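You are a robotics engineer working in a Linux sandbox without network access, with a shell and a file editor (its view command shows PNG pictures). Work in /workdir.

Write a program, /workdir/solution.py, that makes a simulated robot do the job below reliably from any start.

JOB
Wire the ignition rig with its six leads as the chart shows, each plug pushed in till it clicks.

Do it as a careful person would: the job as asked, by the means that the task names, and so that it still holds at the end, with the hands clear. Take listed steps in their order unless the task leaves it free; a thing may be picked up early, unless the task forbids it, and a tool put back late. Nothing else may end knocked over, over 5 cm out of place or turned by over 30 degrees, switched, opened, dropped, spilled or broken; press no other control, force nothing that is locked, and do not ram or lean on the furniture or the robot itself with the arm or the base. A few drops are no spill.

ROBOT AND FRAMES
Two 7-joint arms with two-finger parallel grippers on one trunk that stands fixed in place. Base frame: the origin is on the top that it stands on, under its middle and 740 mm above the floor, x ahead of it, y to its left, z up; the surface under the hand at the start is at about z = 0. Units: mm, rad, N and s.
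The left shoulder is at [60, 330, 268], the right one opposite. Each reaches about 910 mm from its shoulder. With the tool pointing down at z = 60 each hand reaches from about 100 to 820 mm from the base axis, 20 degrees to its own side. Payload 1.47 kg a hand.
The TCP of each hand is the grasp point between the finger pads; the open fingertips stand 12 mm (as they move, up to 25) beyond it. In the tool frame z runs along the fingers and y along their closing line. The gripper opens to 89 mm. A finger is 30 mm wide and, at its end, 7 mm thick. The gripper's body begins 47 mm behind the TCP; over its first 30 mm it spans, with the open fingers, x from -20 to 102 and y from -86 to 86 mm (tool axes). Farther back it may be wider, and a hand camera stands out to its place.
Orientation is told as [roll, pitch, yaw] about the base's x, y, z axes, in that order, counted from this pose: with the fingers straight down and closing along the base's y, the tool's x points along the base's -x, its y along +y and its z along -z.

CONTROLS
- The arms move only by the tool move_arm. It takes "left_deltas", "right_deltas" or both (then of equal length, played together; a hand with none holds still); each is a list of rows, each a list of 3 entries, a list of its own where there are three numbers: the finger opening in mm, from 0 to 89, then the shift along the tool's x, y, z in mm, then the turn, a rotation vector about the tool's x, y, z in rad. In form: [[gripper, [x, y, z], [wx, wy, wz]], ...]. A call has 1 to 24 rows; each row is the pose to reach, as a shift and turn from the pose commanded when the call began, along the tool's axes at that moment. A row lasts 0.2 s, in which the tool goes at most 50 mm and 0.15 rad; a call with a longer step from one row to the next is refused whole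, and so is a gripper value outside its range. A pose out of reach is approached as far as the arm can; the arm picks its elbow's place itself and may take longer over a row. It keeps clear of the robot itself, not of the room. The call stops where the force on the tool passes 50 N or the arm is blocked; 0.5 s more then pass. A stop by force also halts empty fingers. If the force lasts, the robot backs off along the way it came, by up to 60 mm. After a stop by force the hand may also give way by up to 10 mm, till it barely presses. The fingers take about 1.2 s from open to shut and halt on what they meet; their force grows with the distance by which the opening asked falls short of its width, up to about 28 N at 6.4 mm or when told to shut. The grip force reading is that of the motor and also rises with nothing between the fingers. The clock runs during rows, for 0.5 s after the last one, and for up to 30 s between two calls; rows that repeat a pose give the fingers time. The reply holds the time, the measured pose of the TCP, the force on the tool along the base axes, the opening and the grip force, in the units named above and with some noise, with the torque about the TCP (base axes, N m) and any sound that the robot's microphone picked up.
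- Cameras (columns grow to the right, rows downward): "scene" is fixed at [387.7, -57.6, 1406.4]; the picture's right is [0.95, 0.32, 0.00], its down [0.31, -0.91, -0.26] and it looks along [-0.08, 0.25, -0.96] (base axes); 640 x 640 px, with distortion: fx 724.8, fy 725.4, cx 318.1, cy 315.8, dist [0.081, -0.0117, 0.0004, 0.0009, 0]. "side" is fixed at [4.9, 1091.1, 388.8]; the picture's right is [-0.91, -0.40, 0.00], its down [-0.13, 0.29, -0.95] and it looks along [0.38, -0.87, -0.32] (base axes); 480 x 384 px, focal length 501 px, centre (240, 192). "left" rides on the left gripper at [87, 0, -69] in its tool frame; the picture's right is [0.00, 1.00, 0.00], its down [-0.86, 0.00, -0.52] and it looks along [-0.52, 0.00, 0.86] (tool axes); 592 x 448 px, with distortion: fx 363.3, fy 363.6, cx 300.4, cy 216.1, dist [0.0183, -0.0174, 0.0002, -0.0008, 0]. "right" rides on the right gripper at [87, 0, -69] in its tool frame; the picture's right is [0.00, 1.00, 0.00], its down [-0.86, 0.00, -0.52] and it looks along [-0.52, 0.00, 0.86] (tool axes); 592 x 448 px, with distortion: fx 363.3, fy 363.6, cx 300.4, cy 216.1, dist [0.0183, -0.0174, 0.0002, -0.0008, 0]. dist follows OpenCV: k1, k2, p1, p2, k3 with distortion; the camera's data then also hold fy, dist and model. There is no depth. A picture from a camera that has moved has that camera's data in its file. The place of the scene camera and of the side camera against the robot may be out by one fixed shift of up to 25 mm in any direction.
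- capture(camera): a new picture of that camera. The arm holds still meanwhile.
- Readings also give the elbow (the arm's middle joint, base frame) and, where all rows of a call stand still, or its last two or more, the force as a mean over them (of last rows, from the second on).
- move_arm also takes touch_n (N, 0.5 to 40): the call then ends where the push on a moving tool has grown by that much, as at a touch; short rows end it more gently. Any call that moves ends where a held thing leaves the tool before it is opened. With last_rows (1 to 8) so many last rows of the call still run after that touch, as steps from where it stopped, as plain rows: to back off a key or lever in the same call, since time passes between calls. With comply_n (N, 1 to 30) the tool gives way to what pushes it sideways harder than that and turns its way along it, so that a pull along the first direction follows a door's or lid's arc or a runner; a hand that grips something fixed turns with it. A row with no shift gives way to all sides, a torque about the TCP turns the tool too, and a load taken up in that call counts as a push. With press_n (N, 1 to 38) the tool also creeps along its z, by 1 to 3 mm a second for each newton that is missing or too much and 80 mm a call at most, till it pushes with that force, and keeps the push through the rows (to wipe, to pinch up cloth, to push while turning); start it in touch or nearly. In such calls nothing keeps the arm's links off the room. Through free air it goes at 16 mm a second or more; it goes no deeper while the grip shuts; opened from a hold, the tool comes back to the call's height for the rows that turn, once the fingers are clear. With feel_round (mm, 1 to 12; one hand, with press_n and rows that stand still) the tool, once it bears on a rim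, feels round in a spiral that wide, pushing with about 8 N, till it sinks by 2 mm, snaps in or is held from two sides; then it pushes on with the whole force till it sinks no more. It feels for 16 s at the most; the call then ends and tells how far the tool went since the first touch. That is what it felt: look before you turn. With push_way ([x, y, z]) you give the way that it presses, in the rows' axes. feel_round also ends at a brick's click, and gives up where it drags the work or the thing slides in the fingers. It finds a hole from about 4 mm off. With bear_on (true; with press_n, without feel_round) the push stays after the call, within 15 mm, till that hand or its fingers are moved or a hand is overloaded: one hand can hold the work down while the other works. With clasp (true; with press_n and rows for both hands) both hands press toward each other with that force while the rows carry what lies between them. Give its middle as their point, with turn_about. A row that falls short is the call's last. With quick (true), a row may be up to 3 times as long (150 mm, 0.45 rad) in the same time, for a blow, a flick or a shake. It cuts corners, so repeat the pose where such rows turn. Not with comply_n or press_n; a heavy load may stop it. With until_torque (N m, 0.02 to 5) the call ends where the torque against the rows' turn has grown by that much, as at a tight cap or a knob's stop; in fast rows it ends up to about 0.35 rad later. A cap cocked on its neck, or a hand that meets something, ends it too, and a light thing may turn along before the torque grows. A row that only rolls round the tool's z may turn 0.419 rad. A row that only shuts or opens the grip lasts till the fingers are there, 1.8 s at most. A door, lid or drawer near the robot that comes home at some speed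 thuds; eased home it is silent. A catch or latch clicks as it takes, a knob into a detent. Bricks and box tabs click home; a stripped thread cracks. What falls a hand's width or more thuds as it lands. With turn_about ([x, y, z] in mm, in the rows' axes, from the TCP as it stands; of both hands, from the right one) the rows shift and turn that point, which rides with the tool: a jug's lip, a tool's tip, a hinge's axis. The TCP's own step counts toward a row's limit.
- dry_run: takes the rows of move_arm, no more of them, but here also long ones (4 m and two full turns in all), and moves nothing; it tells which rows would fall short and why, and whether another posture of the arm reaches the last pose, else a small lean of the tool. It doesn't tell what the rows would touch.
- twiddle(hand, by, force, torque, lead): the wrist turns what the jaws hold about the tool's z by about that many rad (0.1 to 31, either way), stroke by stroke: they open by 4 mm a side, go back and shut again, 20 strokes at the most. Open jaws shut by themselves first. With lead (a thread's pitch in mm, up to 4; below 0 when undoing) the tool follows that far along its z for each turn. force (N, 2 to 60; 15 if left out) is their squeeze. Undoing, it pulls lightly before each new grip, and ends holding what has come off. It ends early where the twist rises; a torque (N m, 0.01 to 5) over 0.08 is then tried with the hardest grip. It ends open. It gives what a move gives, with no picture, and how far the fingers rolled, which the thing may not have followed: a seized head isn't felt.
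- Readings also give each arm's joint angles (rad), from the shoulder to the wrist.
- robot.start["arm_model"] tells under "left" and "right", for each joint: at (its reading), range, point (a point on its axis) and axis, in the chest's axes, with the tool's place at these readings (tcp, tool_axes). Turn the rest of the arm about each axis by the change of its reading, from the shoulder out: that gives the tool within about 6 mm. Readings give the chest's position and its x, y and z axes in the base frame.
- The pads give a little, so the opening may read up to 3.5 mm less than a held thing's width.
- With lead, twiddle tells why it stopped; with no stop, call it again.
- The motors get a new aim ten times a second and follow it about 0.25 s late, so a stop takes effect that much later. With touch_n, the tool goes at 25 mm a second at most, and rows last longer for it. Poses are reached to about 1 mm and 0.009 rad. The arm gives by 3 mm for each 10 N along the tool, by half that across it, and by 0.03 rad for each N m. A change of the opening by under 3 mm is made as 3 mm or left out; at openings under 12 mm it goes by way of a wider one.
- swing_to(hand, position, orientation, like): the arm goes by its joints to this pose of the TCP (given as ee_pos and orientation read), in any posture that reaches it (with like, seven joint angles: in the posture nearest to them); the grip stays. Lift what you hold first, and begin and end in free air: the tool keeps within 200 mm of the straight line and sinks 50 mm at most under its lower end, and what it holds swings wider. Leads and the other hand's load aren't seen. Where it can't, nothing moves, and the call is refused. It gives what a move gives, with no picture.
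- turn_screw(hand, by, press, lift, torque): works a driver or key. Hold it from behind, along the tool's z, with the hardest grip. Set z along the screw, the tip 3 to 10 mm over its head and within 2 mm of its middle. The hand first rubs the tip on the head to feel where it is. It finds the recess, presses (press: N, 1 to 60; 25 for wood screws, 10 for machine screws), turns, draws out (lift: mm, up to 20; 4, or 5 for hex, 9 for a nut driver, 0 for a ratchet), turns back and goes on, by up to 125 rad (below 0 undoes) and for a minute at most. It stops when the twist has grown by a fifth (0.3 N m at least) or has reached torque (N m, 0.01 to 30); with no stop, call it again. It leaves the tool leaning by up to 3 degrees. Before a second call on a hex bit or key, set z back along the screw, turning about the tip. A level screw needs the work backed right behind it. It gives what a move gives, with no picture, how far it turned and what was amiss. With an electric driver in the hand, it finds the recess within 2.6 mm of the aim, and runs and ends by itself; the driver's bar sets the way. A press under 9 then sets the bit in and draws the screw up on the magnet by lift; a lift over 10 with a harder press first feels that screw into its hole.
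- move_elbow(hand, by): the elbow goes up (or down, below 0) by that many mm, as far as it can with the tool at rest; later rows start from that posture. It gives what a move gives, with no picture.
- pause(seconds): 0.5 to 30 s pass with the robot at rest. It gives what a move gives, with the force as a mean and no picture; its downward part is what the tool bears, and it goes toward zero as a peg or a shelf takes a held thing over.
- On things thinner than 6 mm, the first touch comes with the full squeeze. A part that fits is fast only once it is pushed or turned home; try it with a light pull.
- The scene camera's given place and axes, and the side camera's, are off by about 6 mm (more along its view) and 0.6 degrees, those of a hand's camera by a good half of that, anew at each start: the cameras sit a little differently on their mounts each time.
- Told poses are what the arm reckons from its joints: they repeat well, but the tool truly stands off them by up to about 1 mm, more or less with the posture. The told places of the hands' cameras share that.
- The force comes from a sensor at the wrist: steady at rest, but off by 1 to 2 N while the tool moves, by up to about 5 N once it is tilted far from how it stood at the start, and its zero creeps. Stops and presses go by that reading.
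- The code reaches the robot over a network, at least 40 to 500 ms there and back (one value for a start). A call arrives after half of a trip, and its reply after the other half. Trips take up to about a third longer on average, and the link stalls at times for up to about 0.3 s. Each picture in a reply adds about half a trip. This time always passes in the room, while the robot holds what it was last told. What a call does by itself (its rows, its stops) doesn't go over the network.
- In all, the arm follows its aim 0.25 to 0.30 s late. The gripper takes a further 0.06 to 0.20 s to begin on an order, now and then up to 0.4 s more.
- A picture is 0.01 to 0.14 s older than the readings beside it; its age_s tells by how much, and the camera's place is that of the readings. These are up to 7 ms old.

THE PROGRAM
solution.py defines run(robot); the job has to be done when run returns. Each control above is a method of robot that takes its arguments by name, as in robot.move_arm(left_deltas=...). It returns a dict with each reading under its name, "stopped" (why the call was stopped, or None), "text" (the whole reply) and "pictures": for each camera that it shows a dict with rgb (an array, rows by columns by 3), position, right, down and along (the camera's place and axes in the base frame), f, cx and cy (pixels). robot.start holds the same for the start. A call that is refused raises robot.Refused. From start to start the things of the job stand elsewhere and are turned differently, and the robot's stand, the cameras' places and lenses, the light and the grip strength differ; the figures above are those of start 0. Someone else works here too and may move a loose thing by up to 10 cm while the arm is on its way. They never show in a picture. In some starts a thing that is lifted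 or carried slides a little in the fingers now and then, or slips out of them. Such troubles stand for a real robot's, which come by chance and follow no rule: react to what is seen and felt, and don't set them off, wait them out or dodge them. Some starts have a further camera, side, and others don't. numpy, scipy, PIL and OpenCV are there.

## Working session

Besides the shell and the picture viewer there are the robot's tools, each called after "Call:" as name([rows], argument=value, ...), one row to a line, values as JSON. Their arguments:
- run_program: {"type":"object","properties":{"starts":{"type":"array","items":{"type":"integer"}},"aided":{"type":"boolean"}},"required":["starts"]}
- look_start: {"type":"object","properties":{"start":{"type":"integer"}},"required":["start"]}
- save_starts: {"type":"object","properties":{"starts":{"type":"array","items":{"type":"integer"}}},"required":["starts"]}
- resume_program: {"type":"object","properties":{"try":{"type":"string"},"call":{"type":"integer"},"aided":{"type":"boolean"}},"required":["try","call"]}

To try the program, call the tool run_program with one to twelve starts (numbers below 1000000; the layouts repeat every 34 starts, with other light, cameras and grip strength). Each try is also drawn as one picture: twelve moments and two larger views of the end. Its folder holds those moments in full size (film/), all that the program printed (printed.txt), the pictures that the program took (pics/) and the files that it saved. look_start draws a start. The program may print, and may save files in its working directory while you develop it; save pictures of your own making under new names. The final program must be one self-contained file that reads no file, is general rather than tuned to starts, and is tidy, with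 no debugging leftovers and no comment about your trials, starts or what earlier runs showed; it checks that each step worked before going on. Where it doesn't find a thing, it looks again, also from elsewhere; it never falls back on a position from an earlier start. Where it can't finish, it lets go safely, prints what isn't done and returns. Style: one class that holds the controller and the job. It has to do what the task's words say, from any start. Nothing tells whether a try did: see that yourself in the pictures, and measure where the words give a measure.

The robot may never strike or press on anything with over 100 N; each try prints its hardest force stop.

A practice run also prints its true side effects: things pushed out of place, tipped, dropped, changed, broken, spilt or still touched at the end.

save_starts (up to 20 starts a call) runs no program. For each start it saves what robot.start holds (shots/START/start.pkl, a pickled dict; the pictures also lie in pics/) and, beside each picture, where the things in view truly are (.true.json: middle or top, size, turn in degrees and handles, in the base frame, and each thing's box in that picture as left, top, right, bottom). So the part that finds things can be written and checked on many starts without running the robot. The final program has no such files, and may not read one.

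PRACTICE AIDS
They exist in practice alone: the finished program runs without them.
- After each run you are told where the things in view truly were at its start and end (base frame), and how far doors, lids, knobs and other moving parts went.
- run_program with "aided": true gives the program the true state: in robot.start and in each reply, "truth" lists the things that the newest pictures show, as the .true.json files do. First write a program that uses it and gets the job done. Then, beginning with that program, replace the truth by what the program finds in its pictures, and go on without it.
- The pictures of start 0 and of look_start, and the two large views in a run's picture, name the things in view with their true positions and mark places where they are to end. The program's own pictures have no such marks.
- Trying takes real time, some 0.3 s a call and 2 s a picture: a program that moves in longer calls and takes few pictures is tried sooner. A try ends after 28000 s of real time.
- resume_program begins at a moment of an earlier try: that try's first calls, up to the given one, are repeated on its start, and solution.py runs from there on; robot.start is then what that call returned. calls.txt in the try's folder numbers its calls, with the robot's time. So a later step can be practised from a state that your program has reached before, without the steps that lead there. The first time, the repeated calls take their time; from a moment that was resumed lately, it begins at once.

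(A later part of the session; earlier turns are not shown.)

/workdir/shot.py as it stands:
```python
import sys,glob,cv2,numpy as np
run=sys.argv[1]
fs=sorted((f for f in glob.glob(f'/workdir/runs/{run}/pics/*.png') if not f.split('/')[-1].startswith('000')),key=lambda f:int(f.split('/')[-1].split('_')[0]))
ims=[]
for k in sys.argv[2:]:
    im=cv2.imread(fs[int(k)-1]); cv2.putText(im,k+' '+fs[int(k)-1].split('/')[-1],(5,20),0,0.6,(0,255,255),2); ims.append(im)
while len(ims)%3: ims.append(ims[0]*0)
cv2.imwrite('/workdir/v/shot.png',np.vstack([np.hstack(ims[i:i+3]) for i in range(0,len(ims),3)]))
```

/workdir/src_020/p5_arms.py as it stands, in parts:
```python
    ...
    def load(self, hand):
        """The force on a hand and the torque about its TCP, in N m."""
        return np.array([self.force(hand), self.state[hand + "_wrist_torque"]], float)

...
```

View /workdir/v/shot.png

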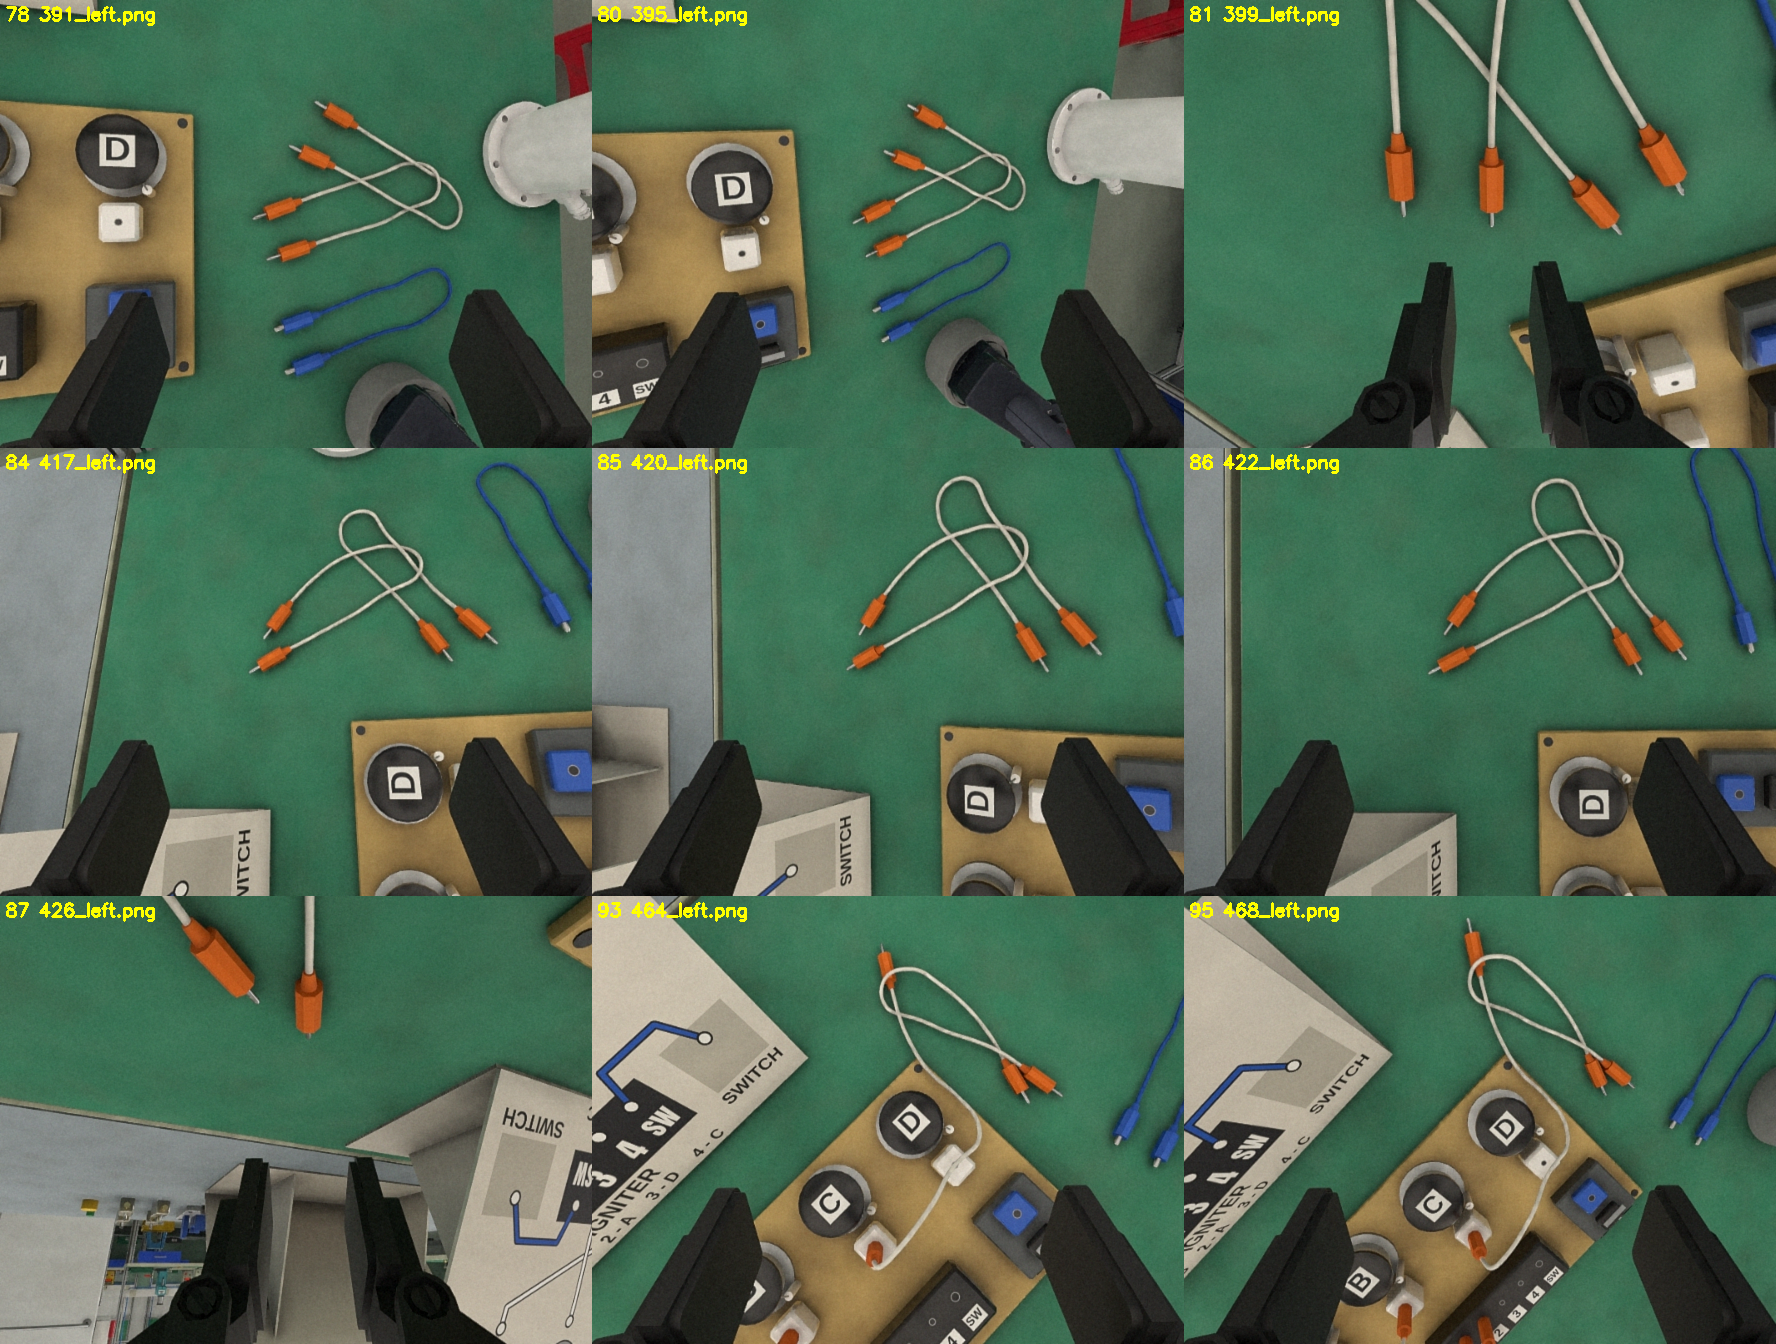

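```bash
cd /workdir; cat dev.py; cat src/p4_cords.py; cat > t_cross.py <<'E'
import sys,glob,pickle,numpy as np,re
def crossings(a,b):
    a,b=a[:,:2],b[:,:2]
    p,r=a[:-1,None],np.diff(a,axis=0)[:,None]; q,s=b[None,:-1],np.diff(b,axis=0)[None]
    cr=lambda u,v:u[...,0]*v[...,1]-u[...,1]*v[...,0]
    d=cr(r,s); d=np.where(abs(d)<1e-9,1e-9,d)
    t,u=cr(q-p,s)/d,cr(q-p,r)/d
    return np.argwhere((t>=0)&(t<1)&(u>=0)&(u<1))
for d in sorted(glob.glob('runs/01[79]_start*')+glob.glob('runs/021_start*')):
    out=[]
    for f in sorted(glob.glob(d+'/stock_*.pkl')):
        try: S=pickle.load(open(f,'rb'))
        except Exception as e: continue
        loose,seated,cords=S[3],S[4],S[5]
        cs=[c for c in cords if all(any(e is p for p in loose) for e in c.ends)]
        for i in range(len(cs)):
            for j in range(i):
                n=len(crossings(cs[i].points,cs[j].points))
                if n: out.append('%s:%s%s%d'%(f[-7:-4],cs[i].ends[0].colour[0],cs[j].ends[0].colour[0],n))
    txt=open(d+'/printed.txt',errors='replace').read()
    t=re.findall(r'^ *(\d+\.\d) ',txt,re.M)
    print(d[5:],t[-1] if t else '',len(re.findall(r'RESULT \S+ False',txt)),' '.join(out)[:150])
E
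python t_cross.py
```

```text
import glob,pickle,json,time,sys,re,numpy as np,cv2
from camu import load
from mont import mont
def source(): return ''.join(open(f).read() for f in sorted(glob.glob('/workdir/src/p*.py')))
exec(compile(source(),'src_all','exec'))
class Fake:
    class Refused(Exception): pass
    def __init__(s,n): s.start=pickle.load(open(f'/workdir/shots/{n}/start.pkl','rb'))
def offline(n): return Wiring(Fake(n))
def pics(w,run,cam='*'):
    out={}
    for f in sorted(glob.glob(f'/workdir/runs/{run}/pics/*_{cam}.png')):
        k=f.split('/')[-1][:-4]; out[k]=w.make_view(k.split('_')[1],load(f[:-4]))
    return out
np.set_printoptions(precision=2,suppress=True,linewidth=200)
def restore(run,n,k):
    w=offline(n); d=pickle.load(open(f'/workdir/runs/{run}_start{n}/stock_{k:03d}.pkl','rb'))
    w.rig,w.mount,w.chart,w.loose,w.seated,w.cords,J=d[:7]
    w.parked={h:w.parking(h) for h in HANDS}
    w.state=dict(w.state)
    for h in HANDS: w.state[h+'_joint angles']=J[h]
    w.active=max(HANDS,key=lambda h:abs(J[h]-w.parked[h])[:6].max())
    return w
def desc(w,p): return '%s %s az %.0f pitch %.0f'%(p.colour,w.to_rig(p.front).round(),(np.degrees(np.arctan2(p.axis[1],p.axis[0])-w.rig[3])+180)%360-180,np.degrees(np.arcsin(-p.axis[2])))
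_restore=restore
def restore(run,n,k):
    w=_restore(run,n,k); d=pickle.load(open(f'/workdir/runs/{run}_start{n}/stock_{k:03d}.pkl','rb'))
    w.circuit={a:b for p in (('B','1'),('A','2'),('D','3'),('C','4'),('battery','3V'),('switch','SW')) for a,b in (p,p[::-1])}
    if len(d)>7: w.failures=d[8]
    if len(d)>9: w.spent=d[9]
    for p in w.loose:
        if not hasattr(p,'tail'):
            p.tail=p.front-(BOOT_END+6*np.arange(24))[:,None]*p.axis
            for c in w.cords:
                if w.holds(c.ends,p): p.tail=(c.points if c.ends[0] is p else c.points[::-1])[:24]
    return w
def pdesc(w,x): return '%s %s slant %.0f lean %.0f back %.0f twist %.0f to %s cost %.1f'%(x.hand,w.to_rig(x.plug.front).round(),np.degrees(x.hold.slant),np.degrees(np.arcsin(x.hold.frame[2,2])),x.hold.back,np.degrees(x.twist),x.goal.socket or desc(w,Item(colour='',front=x.goal.front,axis=x.goal.axis)),x.cost)
def files(run,n): return sorted((f for f in glob.glob(f'/workdir/runs/{run}_start{n}/pics/*.png') if '/000_' not in f),key=lambda f:int(f.split('/')[-1].split('_')[0]))
def views_at(w,run,n,k,c=3): return [w.make_view(f[:-4].split('_')[-1],load(f[:-4])) for f in files(run,n)[k-c:k]]
    # ----------------------------------------------------------- the cords

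    def cord_map(self, view, colour):
        """A picture in which the cord of a lead with plugs of this colour is bright."""
        if (colour, "cord") not in view.maps:
            rgb = cv2.GaussianBlur(view.rgb, (0, 0), 0.8)
            r, g, b = np.moveaxis(rgb, -1, 0)
            level = cv2.GaussianBlur(rgb.mean(2), (0, 0), 12) + 25
            bright = {"orange": rgb.min(2), "red": r - np.maximum(g, b), "blue": 1.3 * (b - np.maximum(r, g))}[colour]
            view.maps[colour, "cord"] = bright, level
        return view.maps[colour, "cord"]

    def cord_evidence(self, views, colour, points, ways):
        """How clearly the pictures show a cord that runs these ways through these points, up to 1."""
        total, count = np.zeros(len(points)), np.zeros(len(points))
        for view in views:
            bright, level = self.cord_map(view, colour)
            pixels = self.project(view, points)
            width = 2.8 * view.focal[0] / np.linalg.norm(points - self.placed(view)[0], axis=1) + 1.2
            side = self.unit((self.project(view, points + ways) - pixels)[:, ::-1] * [1, -1]) * width[:, None]
            middle = self.sample(bright, pixels)
            ridge = middle - np.maximum(self.sample(bright, pixels + side), self.sample(bright, pixels - side))
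            known = self.sample(self.colour_maps(view, "orange").known, pixels) > 0.5
            total += known * (middle > 0) * np.tanh(np.maximum(ridge, 0) / (0.4 * self.sample(level, pixels, 1.0)))
            count += known
        return total / np.maximum(count, 2)

    def trace_cord(self, views, plug, others, step=CORD_STEP, beam=250):
        """Follows a plug's cord through the pictures.

        Returns, for each of the other plugs that it may lead to, an item with the two ends,
        the cord's points and a score of up to 1; the likeliest comes first.
        The plug keeps the first stretch of its cord as its tail."""
        bends = np.array([(0, 0)] + [(bend * np.cos(angle), bend * np.sin(angle))
                                     for bend, count in ((0.1, 6), (0.22, 8), (0.4, 8))
                                     for angle in np.arange(count) * 2 * np.pi / count])
        jitter = np.array(list(itertools.product((-1.2, 0, 1.2), repeat=2))) @ self.across(plug.axis)
        paths = (plug.front - BOOT_END * plug.axis + jitter)[:, None]
        ways, curls, scores = np.tile(-plug.axis, (9, 1)), np.zeros((9, 3)), np.zeros(9)
        found = {}
        for length in np.arange(step, CORD_LENGTH + 25, step):
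            side = self.unit(np.cross(ways, [0.01, 0.02, 1]))
            changes = bends @ np.stack([side, np.cross(ways, side)], 1)
            turned = self.unit((ways + 0.6 * curls)[:, None] + changes).reshape(-1, 3)
            parents = np.repeat(np.arange(len(paths)), len(bends))
            points = paths[parents, -1] + step * turned
            totals = (scores[parents] + self.cord_evidence(views, plug.colour, points, turned)
                      - 6 * (changes ** 2).sum(2).ravel() - 0.4 * np.maximum(1 - points[:, 2], 0))
            order = np.argsort(-totals)[:10 * beam]
            cells = np.round(np.c_[points[order] / 2.5, turned[order] * 3]).astype(int)
            order = order[np.sort(np.unique(cells, axis=0, return_index=True)[1])[:beam]]
            paths = np.concatenate([paths[parents[order]], points[order, None]], 1)
            ways, curls, scores = turned[order], turned[order] - ways[parents[order]], totals[order]
            if paths.shape[1] == 24:
                plug.tail = paths[0]
            for index, other in enumerate(others if length > CORD_LENGTH - 60 else ()):
                gaps = np.linalg.norm(paths[:, -1] - other.front + BOOT_END * other.axis, axis=1)
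                rest = max(CORD_LENGTH - length, 0) * self.holds(self.seated.values(), other)
                gaps = np.maximum(gaps - 0.7 * rest, 0)
                strain = (0.3 * gaps + 4 * (1 - ways @ other.axis) * (rest < 20)
                          + 0.3 * max(abs(length + rest - CORD_LENGTH) - 6, 0))
                ends = (scores - strain) * step / (length + rest / 2) - (gaps > 12)
                best = np.argmax(ends)
                if ends[best] > (found[index].score if index in found else 0.0):
                    found[index] = Item(ends=(plug, other), points=paths[best], score=float(ends[best]))
        return sorted(found.values(), key=lambda cord: -cord.score)

017_start44 1608.5 0 033:ro2
017_start48 1161.3 0 066:bo2
017_start52 2664.7 3 
017_start55 996.5 0 
017_start57 1781.2 0 013:oo2
017_start59 1808.3 0 
017_start60 1353.9 0 088:oo4
017_start61 1187.3 0 
017_start62 1913.6 2 
017_start63 1722.7 1 033:ro2
017_start64 1402.4 0 
017_start66 2946.5 3 189:or1
019_start100 1934.6 0 018:oo2
019_start68 1438.1 2 009:or4
019_start70 2393.6 1 
019_start73 1824.4 0 078:oo2
019_start80 1193.6 0 
019_start81 1799.9 0 
019_start82 1368.9 0 068:bo2
019_start85 1767.0 0 074:oo4
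019_start91 1631.9 0 
019_start92 1575.2 0 
019_start93 2161.3 0 
019_start96 1636.9 1 
021_start69 1841.9 1 
021_start71 1550.7 2 078:bo2 084:bo4
021_start74 1481.6 0 
021_start76 1852.0 2 
021_start77 1653.1 0 
021_start79 1592.4 0 
021_start84 2935.4 3 075:oo4
021_start86 1924.7 1 
021_start88 1524.0 0 
021_start94 2878.6 4 086:oo4 209:ob1 212:bo1 215:bo1 218:bo1 221:bo1 224:bo1
021_start95 1180.4 0 
021_start99 2001.0 0 072:ob2 081:bo2 085:ob2 096:ob2
```

```bash
cd /workdir; awk '($1>=1183 && $1<=1312) || ($1>=1880 && $1<=1966)' runs/021_start94/printed.txt | sed 's/  */ /g' | grep -v -E ' (swing|refined|seated|stop:|cord) ' | grep -v blue| cut -c1-150 | head -130
```

```text
1183.4 no route left [ 0.96 -0.78 0. 2.66 -0.22 0.93 1.1 ] [ 0.8 0.33 0.64 2.02 -0.56 1.48 2.77]
1183.4 plan left orange [ -22. -208. 14.] to 4 slant -55 lean 0 twist 40 back 28 height 110 cost 4.1 (hold 2.9)
1183.4 no route left [ 0.96 -0.78 0. 2.66 -0.22 0.93 1.1 ] [ 0.46 0.49 1.05 2. -0.71 1.6 -0.24]
1183.4 plan left orange [ -22. -208. 14.] to 4 slant -55 lean 0 twist 180 back 28 height 110 cost 4.4 (hold 2.9)
1191.9 seen 45 [-0.18 -2.23 -1.19] [-4.96 -1.13] support 0.45 2 pic 162
1194.0 seen 14 [ 1.53 -0.57 0.24] [ 2.06 -0.12] support 0.49 3 pic 163
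1196.9 at plug [-0.03 0.57 -0.17] [-0.4 1. -0.4]
1198.4 width 13.6 26.1
1209.7 in hand [-0.14 -0.12 0.52] 0.19 [2.59 6.67 1.27] [11. 2.] 0.26 13.6 pic 164
1209.7 lane [12. 14.] [-40. -45.]
1213.6 in hand [-0.15 -0.39 -0.45] 0.19 [ 0.98 5.19 -1.34] [10. -2.] 0.23 13.6 pic 165
1221.1 in hand [-0.12 -0.35 0.34] 0.19 [0.9 1.34 0.6 ] [4. 1.] 0.21 13.6 pic 166
1221.1 socket [-0.72 0.33 -0.6 ] 6
1224.8 probe (0, 0) depth 2.4 [-1.2 -0.13 0.4 ]
1224.8 press 1.3 [-0.3 0.3 1.2] [-46. -1.] [0. 0.]
1225.7 press 1.2 [-0.9 0.8 6.3] [-56. 45.] [0. 0.]
1226.5 press 1.1 [-1.6 1.5 9.6] [-81. 28.] [0. 0.]
1227.3 press 1.0 [-2.1 0.9 12.3] [-87. 45.] [0. 0.]
1231.6 probe (-2.2, 0) depth 2.2 [-0.9 0.09 -0.05]
1231.6 press 1.5 [ 0. -0.1 0.9] [ 7. 19.] [0. 0.]
1232.5 press 1.4 [-1. 0.9 6.6] [-67. 43.] [0. 0.]
1233.3 press 1.2 [-1.5 1.5 10. ] [-89. 56.] [0. 0.]
1234.2 press 1.2 [-2.1 1.8 13.2] [-95. 54.] [0. 0.]
1238.4 probe (2.2, 0) depth 2.5 [-0.8 0.49 -2.29]
1238.4 press 1.2 [ 1.8 -1.5 0.8] [ 60. 126.] [0. 0.]
1239.2 press 1.1 [ 0.7 -0.5 6.3] [ 1. 143.] [0. 0.]
1240.1 press 1.0 [-1.7 0.2 10. ] [ -2. 134.] [0. 0.]
1240.9 press 1.0 [-0.6 0.8 12.8] [-62. 161.] [0. 0.]
1245.1 probe (0, 2) depth 2.5 [-1. 0.1 0.4]
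1245.1 press 1.2 [-0.4 0.1 1. ] [-33. -27.] [0. 0.]
1246.0 press 1.0 [-1.3 -0.3 5.7] [-75. 10.] [0. 0.]
1246.8 press 1.0 [-1.5 0.4 8.9] [-97. 54.] [0. 0.]
1247.7 press 0.8 [-1.8 0.7 12.1] [-113. 52.] [0. 0.]
1251.9 probe (0, -2) depth 2.4 [-2.4 0.52 1.65]
1251.9 press 1.3 [-1.7 0.3 2.4] [-59. -60.] [0. 0.]
1252.7 press 1.1 [-0.4 0. 3.6] [10. 18.] [0. 0.]
1253.6 press 1.0 [-1.7 1.4 9.5] [-67. 41.] [0. 0.]
1254.4 press 0.9 [-2.2 0.4 12.2] [-16. 67.] [0. 0.]
1258.9 probe (-4.4, 0) depth 2.7 [ 0.4 0.17 -0.54]
1258.9 press 1.0 [ 0.4 -0.4 -0.4] [55. 3.] [0. 0.]
1259.7 press 1.0 [-0.7 0.2 2.5] [ 64. -35.] [0. 0.]
1260.5 press 1.0 [-0.2 0.9 9. ] [ 9. -24.] [0. 0.]
1261.4 press 1.1 [ 0.6 1.9 11.5] [-43. 78.] [0. 0.]
1262.2 press 1.1 [-1.3 1.6 17.9] [-85. 84.] [0. 0.]
1266.8 probe (4.4, 0) depth 2.8 [-1.5 0.27 -0.14]
1266.8 press 0.9 [ 0. -0.3 1.5] [34. 85.] [0. 0.]
1267.6 press 0.8 [-0.1 -1.1 3.6] [ -2. 131.] [0. 0.]
1268.5 press 0.7 [-1.3 1. 8.9] [-7. 91.] [0. 0.]
1269.3 press 0.5 [0.9 0.3 9.9] [ 5. 109.] [0. 0.]
1270.2 press 0.5 [ 0. 0.5 14. ] [-24. 151.] [0. 0.]
1275.4 probe (-2.2, 2) depth 3.1 [-1.2 0.54 -0.05]
1275.4 press 0.6 [-0.2 -0.5 1.2] [ 29. -16.] [0. 0.]
1276.3 press 0.5 [-0.9 0.4 6.3] [22. 25.] [0. 0.]
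1277.1 press 0.4 [-0.5 0. 9.9] [28. 79.] [0. 0.]
1278.0 press 0.3 [-3.3 6.4 13. ] [-268. -9.] [0. 0.]
1278.0 press 11.6 [-3.3 6.4 13. ] [-268. -9.] [0. 0.]
1279.4 press 10.9 [-0.1 0.2 12. ] [-66. 31.] [-1.7 -0.2]
1280.9 press 9.5 [ 0.8 0.6 12.4] [-96. 79.] [-3. 0.4]
1282.3 press 9.4 [-1.5 0.7 13. ] [-110. 85.] [-4. 2.]
1283.8 press 9.1 [-0.9 1.3 15. ] [-78. 49.] [-4. 3.7]
1285.2 press 9.1 [-1. 1.6 18.1] [-133. 68.] [-4. 4.]
1286.7 press 7.6 [-0.8 3.2 21. ] [-174. 119.] [-4. 4.]
1287.5 AGAIN False
1289.6 RAKE [array([12., 14., 2.]), array([-40., -45., 2.])] 0
1295.3 in hand [0.02 0.05 0.13] 0.24 [-0.29 8.38 0.25] [16. 1.] 0.37 13.1 pic 168
1295.3 socket [-0.65 0.31 -0.77] 8
1299.8 probe (0, 0) depth 5.7 [-1.3 0.33 0.84]
1299.8 press 9.3 [-0.9 0.1 1.3] [-49. -16.] [0. 0.]
1301.2 press 9.3 [0.3 0.2 3. ] [-83. 14.] [-1. -0.3]
1302.7 press 8.6 [-1.2 1.7 9.4] [-127. 63.] [-2.7 -0. ]
1304.1 press 8.4 [-1.6 0.4 11.9] [-90. 60.] [-4. 1.2]
1305.6 press 8.1 [-3.1 1.7 15. ] [-139. 35.] [-4. 2.4]
1307.0 press 8.2 [-2.3 1.1 17.5] [-195. 72.] [-4. 3.1]
1308.5 press 7.0 [-1.6 2.9 20. ] [-226. 121.] [-4. 4.]
1309.9 press 6.0 [-2.4 3.8 21.2] [-266. 83.] [-4. 4.]
1310.8 AGAIN False
1310.8 RESULT 4 False 2.3
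1880.8 no route left [-0.9 -0.95 -0.02 2.15 -0.01 1.95 -1.45] [ 1.01 -0.02 0.34 2.38 -0.55 0.84 0.81]
1880.8 plan left orange [ 46. -269. 7.] to 4 slant -55 lean -21 twist -70 back 28 height 110 cost 5.2 (hold 3.6)
1880.8 no route left [-0.9 -0.95 -0.02 2.15 -0.01 1.95 -1.45] [ 1.44 0.44 0.04 1.82 2.63 -0.98 0.86]
1880.8 plan left orange [ 46. -269. 7.] to 4 slant -65 lean -21 twist 170 back 30 height 110 cost 5.4 (hold 3.5)
1889.8 seen 45 [-1.17 0.24 -0.69] [-4.5 -0.27] support 0.71 2 pic 262
1891.8 seen 14 [0.16 0.01 0.12] [-0.24 -1.69] support 0.50 3 pic 263
1894.7 at plug [0.05 0.27 0.42] [-0.6 1. -0.3]
1896.2 width 13.1 25.7
1907.5 in hand [ 0.15 0.32 -0.93] 0.48 [ 1.83 0.05 -0.94] [1. 0.] 0.49 13.1 pic 264
1907.5 lane [12. 14.] [-36. -41.]
1912.2 ODD STOP ['left hand out of reach, approached as far as the arm can: row 5 (row 5: joint 4 at its end (1 is at the shoulder); short by 10.0 mm 
1912.2 in hand [ 0.06 0.07 -0.65] 0.51 [ 1.79 -2.06 -0.81] [-6. 0.] 0.59 13.1 pic 265
1912.2 LANE BLOCKED
1918.4 in hand [ 0.03 0.17 -0.82] 0.40 [ 1.51 -1.86 -1.1 ] [-6. -0.] 0.62 13.1 pic 266
1918.4 socket [-0.51 0.48 -0.25] 5
1922.0 probe (0, 0) depth 0.1 [-0.8 -0.38 0.2 ]
1926.3 probe (-2.2, 0) depth 1.8 [0.1 0.29 0.09]
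1926.3 press 1.9 [ 0. 0.3 -0.1] [-25. -11.] [0. 0.]
1927.1 press 1.3 [0.3 0.1 1.5] [-3. 2.] [0. 0.]
1928.1 press 0.7 [ 0.9 -0.2 4.6] [14. 7.] [0. 0.]
1928.9 press 0.5 [0.2 0.8 6.7] [-4. -9.] [0. 0.]
1929.7 press 0.3 [0.2 0.8 8.3] [-10. -28.] [0. 0.]
1930.6 press 0.0 [ 0.3 0.1 10.3] [52. -1.] [0. 0.]
1931.7 press -0.3 [-0.3 -0.1 11.6] [-20. -45.] [0. 0.]
1931.7 press 11.0 [-0.3 -0.1 11.6] [-20. -45.] [0. 0.]
1933.1 press 10.6 [ 2.4 -0.3 13.3] [9. 6.] [-0.4 -0.9]
1934.6 press 10.0 [ 1. -0.2 16.8] [53. -6.] [-0.2 -0.8]
1936.0 press 9.7 [ 1.6 -0.5 16.8] [14. 19.] [ 0.8 -0.9]
1937.5 press 9.5 [ 1.5 1.1 20.5] [-31. 18.] [ 1.1 -0.5]
1938.3 AGAIN False
1940.3 RAKE [array([18., -2., 2.]), array([-60., 7., 2.])] 4
1952.8 in hand [ 0.3 0.99 -0.51] 0.44 [ 0.25 1.01 -0.5 ] [0. 0.] 0.49 13.1 pic 268
1952.8 socket [-0.51 0.48 -0.25] 5
1956.6 probe (0, 0) depth 1.3 [-1.1 0.26 0.5 ]
1956.6 press 2.4 [0.4 0.4 1.1] [-4. 14.] [0. 0.]
1957.5 press 2.3 [ 0.3 -0.8 3.1] [28. 33.] [0. 0.]
1958.3 press 2.1 [0.2 1.2 7.5] [27. 39.] [0. 0.]
1959.2 press 2.1 [0.5 0.6 9.5] [75. 66.] [0. 0.]
1960.0 press 1.9 [ 0.8 0.6 10.9] [45. 68.] [0. 0.]
1960.9 press 1.6 [ 1.4 -0.7 13.9] [104. 65.] [0. 0.]
1965.1 ODD STOP ['stopped in row 11 (left hand): the held thing left the tool; the commanded pose is now the measured one'] [-1. -0.3 -0.3] [0.32 0.67
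1965.1 probe (-2.2, 0) depth 6.8 [-0.5 0.07 0.13]
1965.1 AGAIN False
1965.1 RESULT 4 False 0.0
```

```bash
cd /workdir; python shot.py 021_start94 158 161 166 168 259 261 264 266 268
```

```text
(no output)
```

View /workdir/v/shot.png

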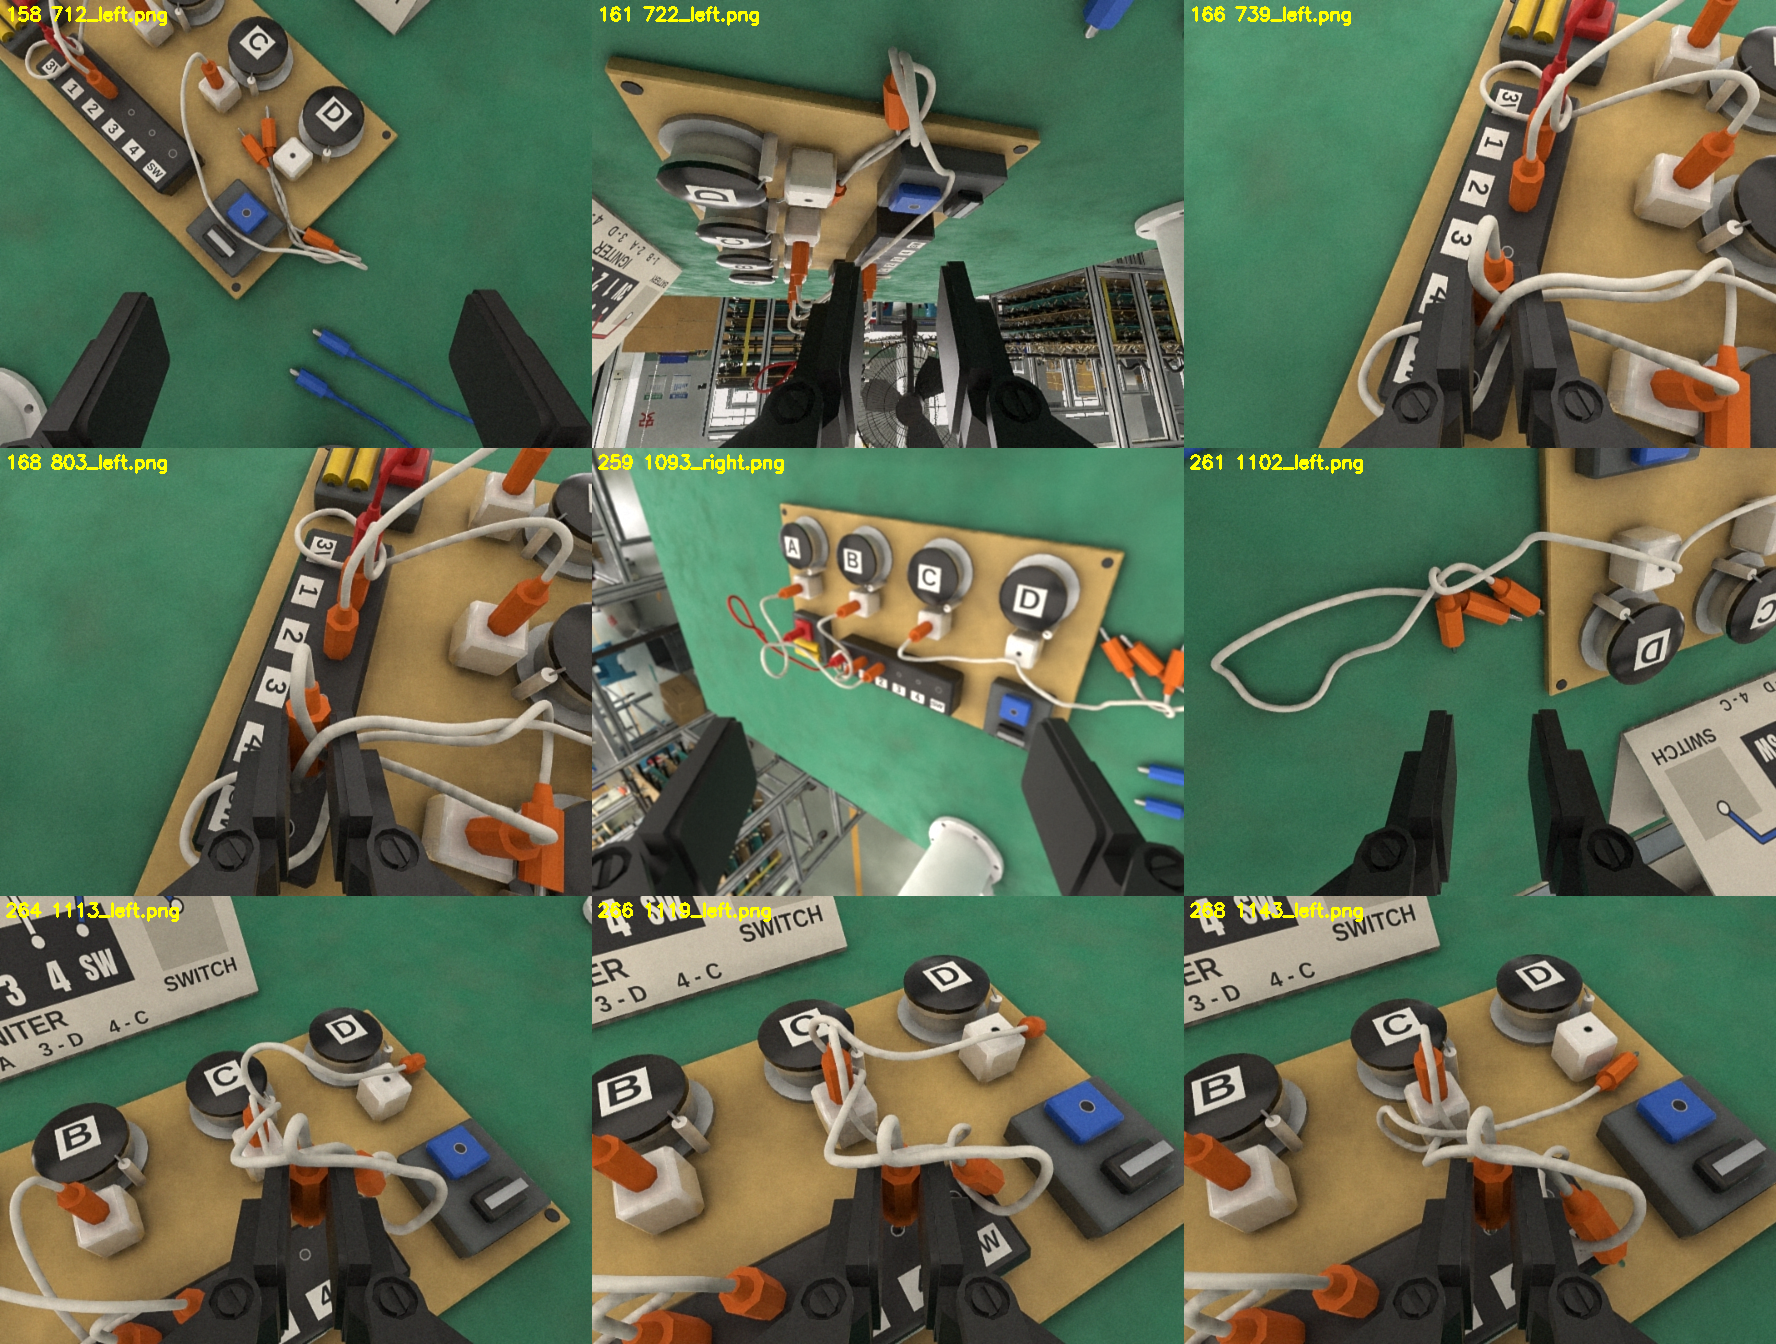

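```bash
cd /workdir; cat > t_cr2.py <<'E'
import glob,cv2,numpy as np,sys
cases=[('017',60,88),('021',84,75),('019',85,74),('019',73,78),('019',100,18),('021',71,84),('021',99,72),('019',68,9)]
rows=[]
for run,n,k in cases[int(sys.argv[1]):int(sys.argv[2])]:
    d=f'runs/{run}_start{n}'
    fs=sorted((f for f in glob.glob(d+'/pics/*.png') if '/000_' not in f),key=lambda f:int(f.split('/')[-1].split('_')[0]))
    st=[int(f[-7:-4]) for f in sorted(glob.glob(d+'/stock_*.pkl'))]
    st=[s for s in st if s>=k][:4]
    ims=[]
    for s in st:
        im=cv2.resize(cv2.imread(fs[s-2]),(474,358)); cv2.putText(im,f'{n} {s}',(5,20),0,0.7,(0,255,255),2); ims.append(im)
    rows.append(np.hstack(ims))
cv2.imwrite('v/shot.png',np.vstack(rows))
E
python t_cr2.py 0 4; cp v/shot.png v/shot1.png; python t_cr2.py 4 8
```

```text
(no output)
```

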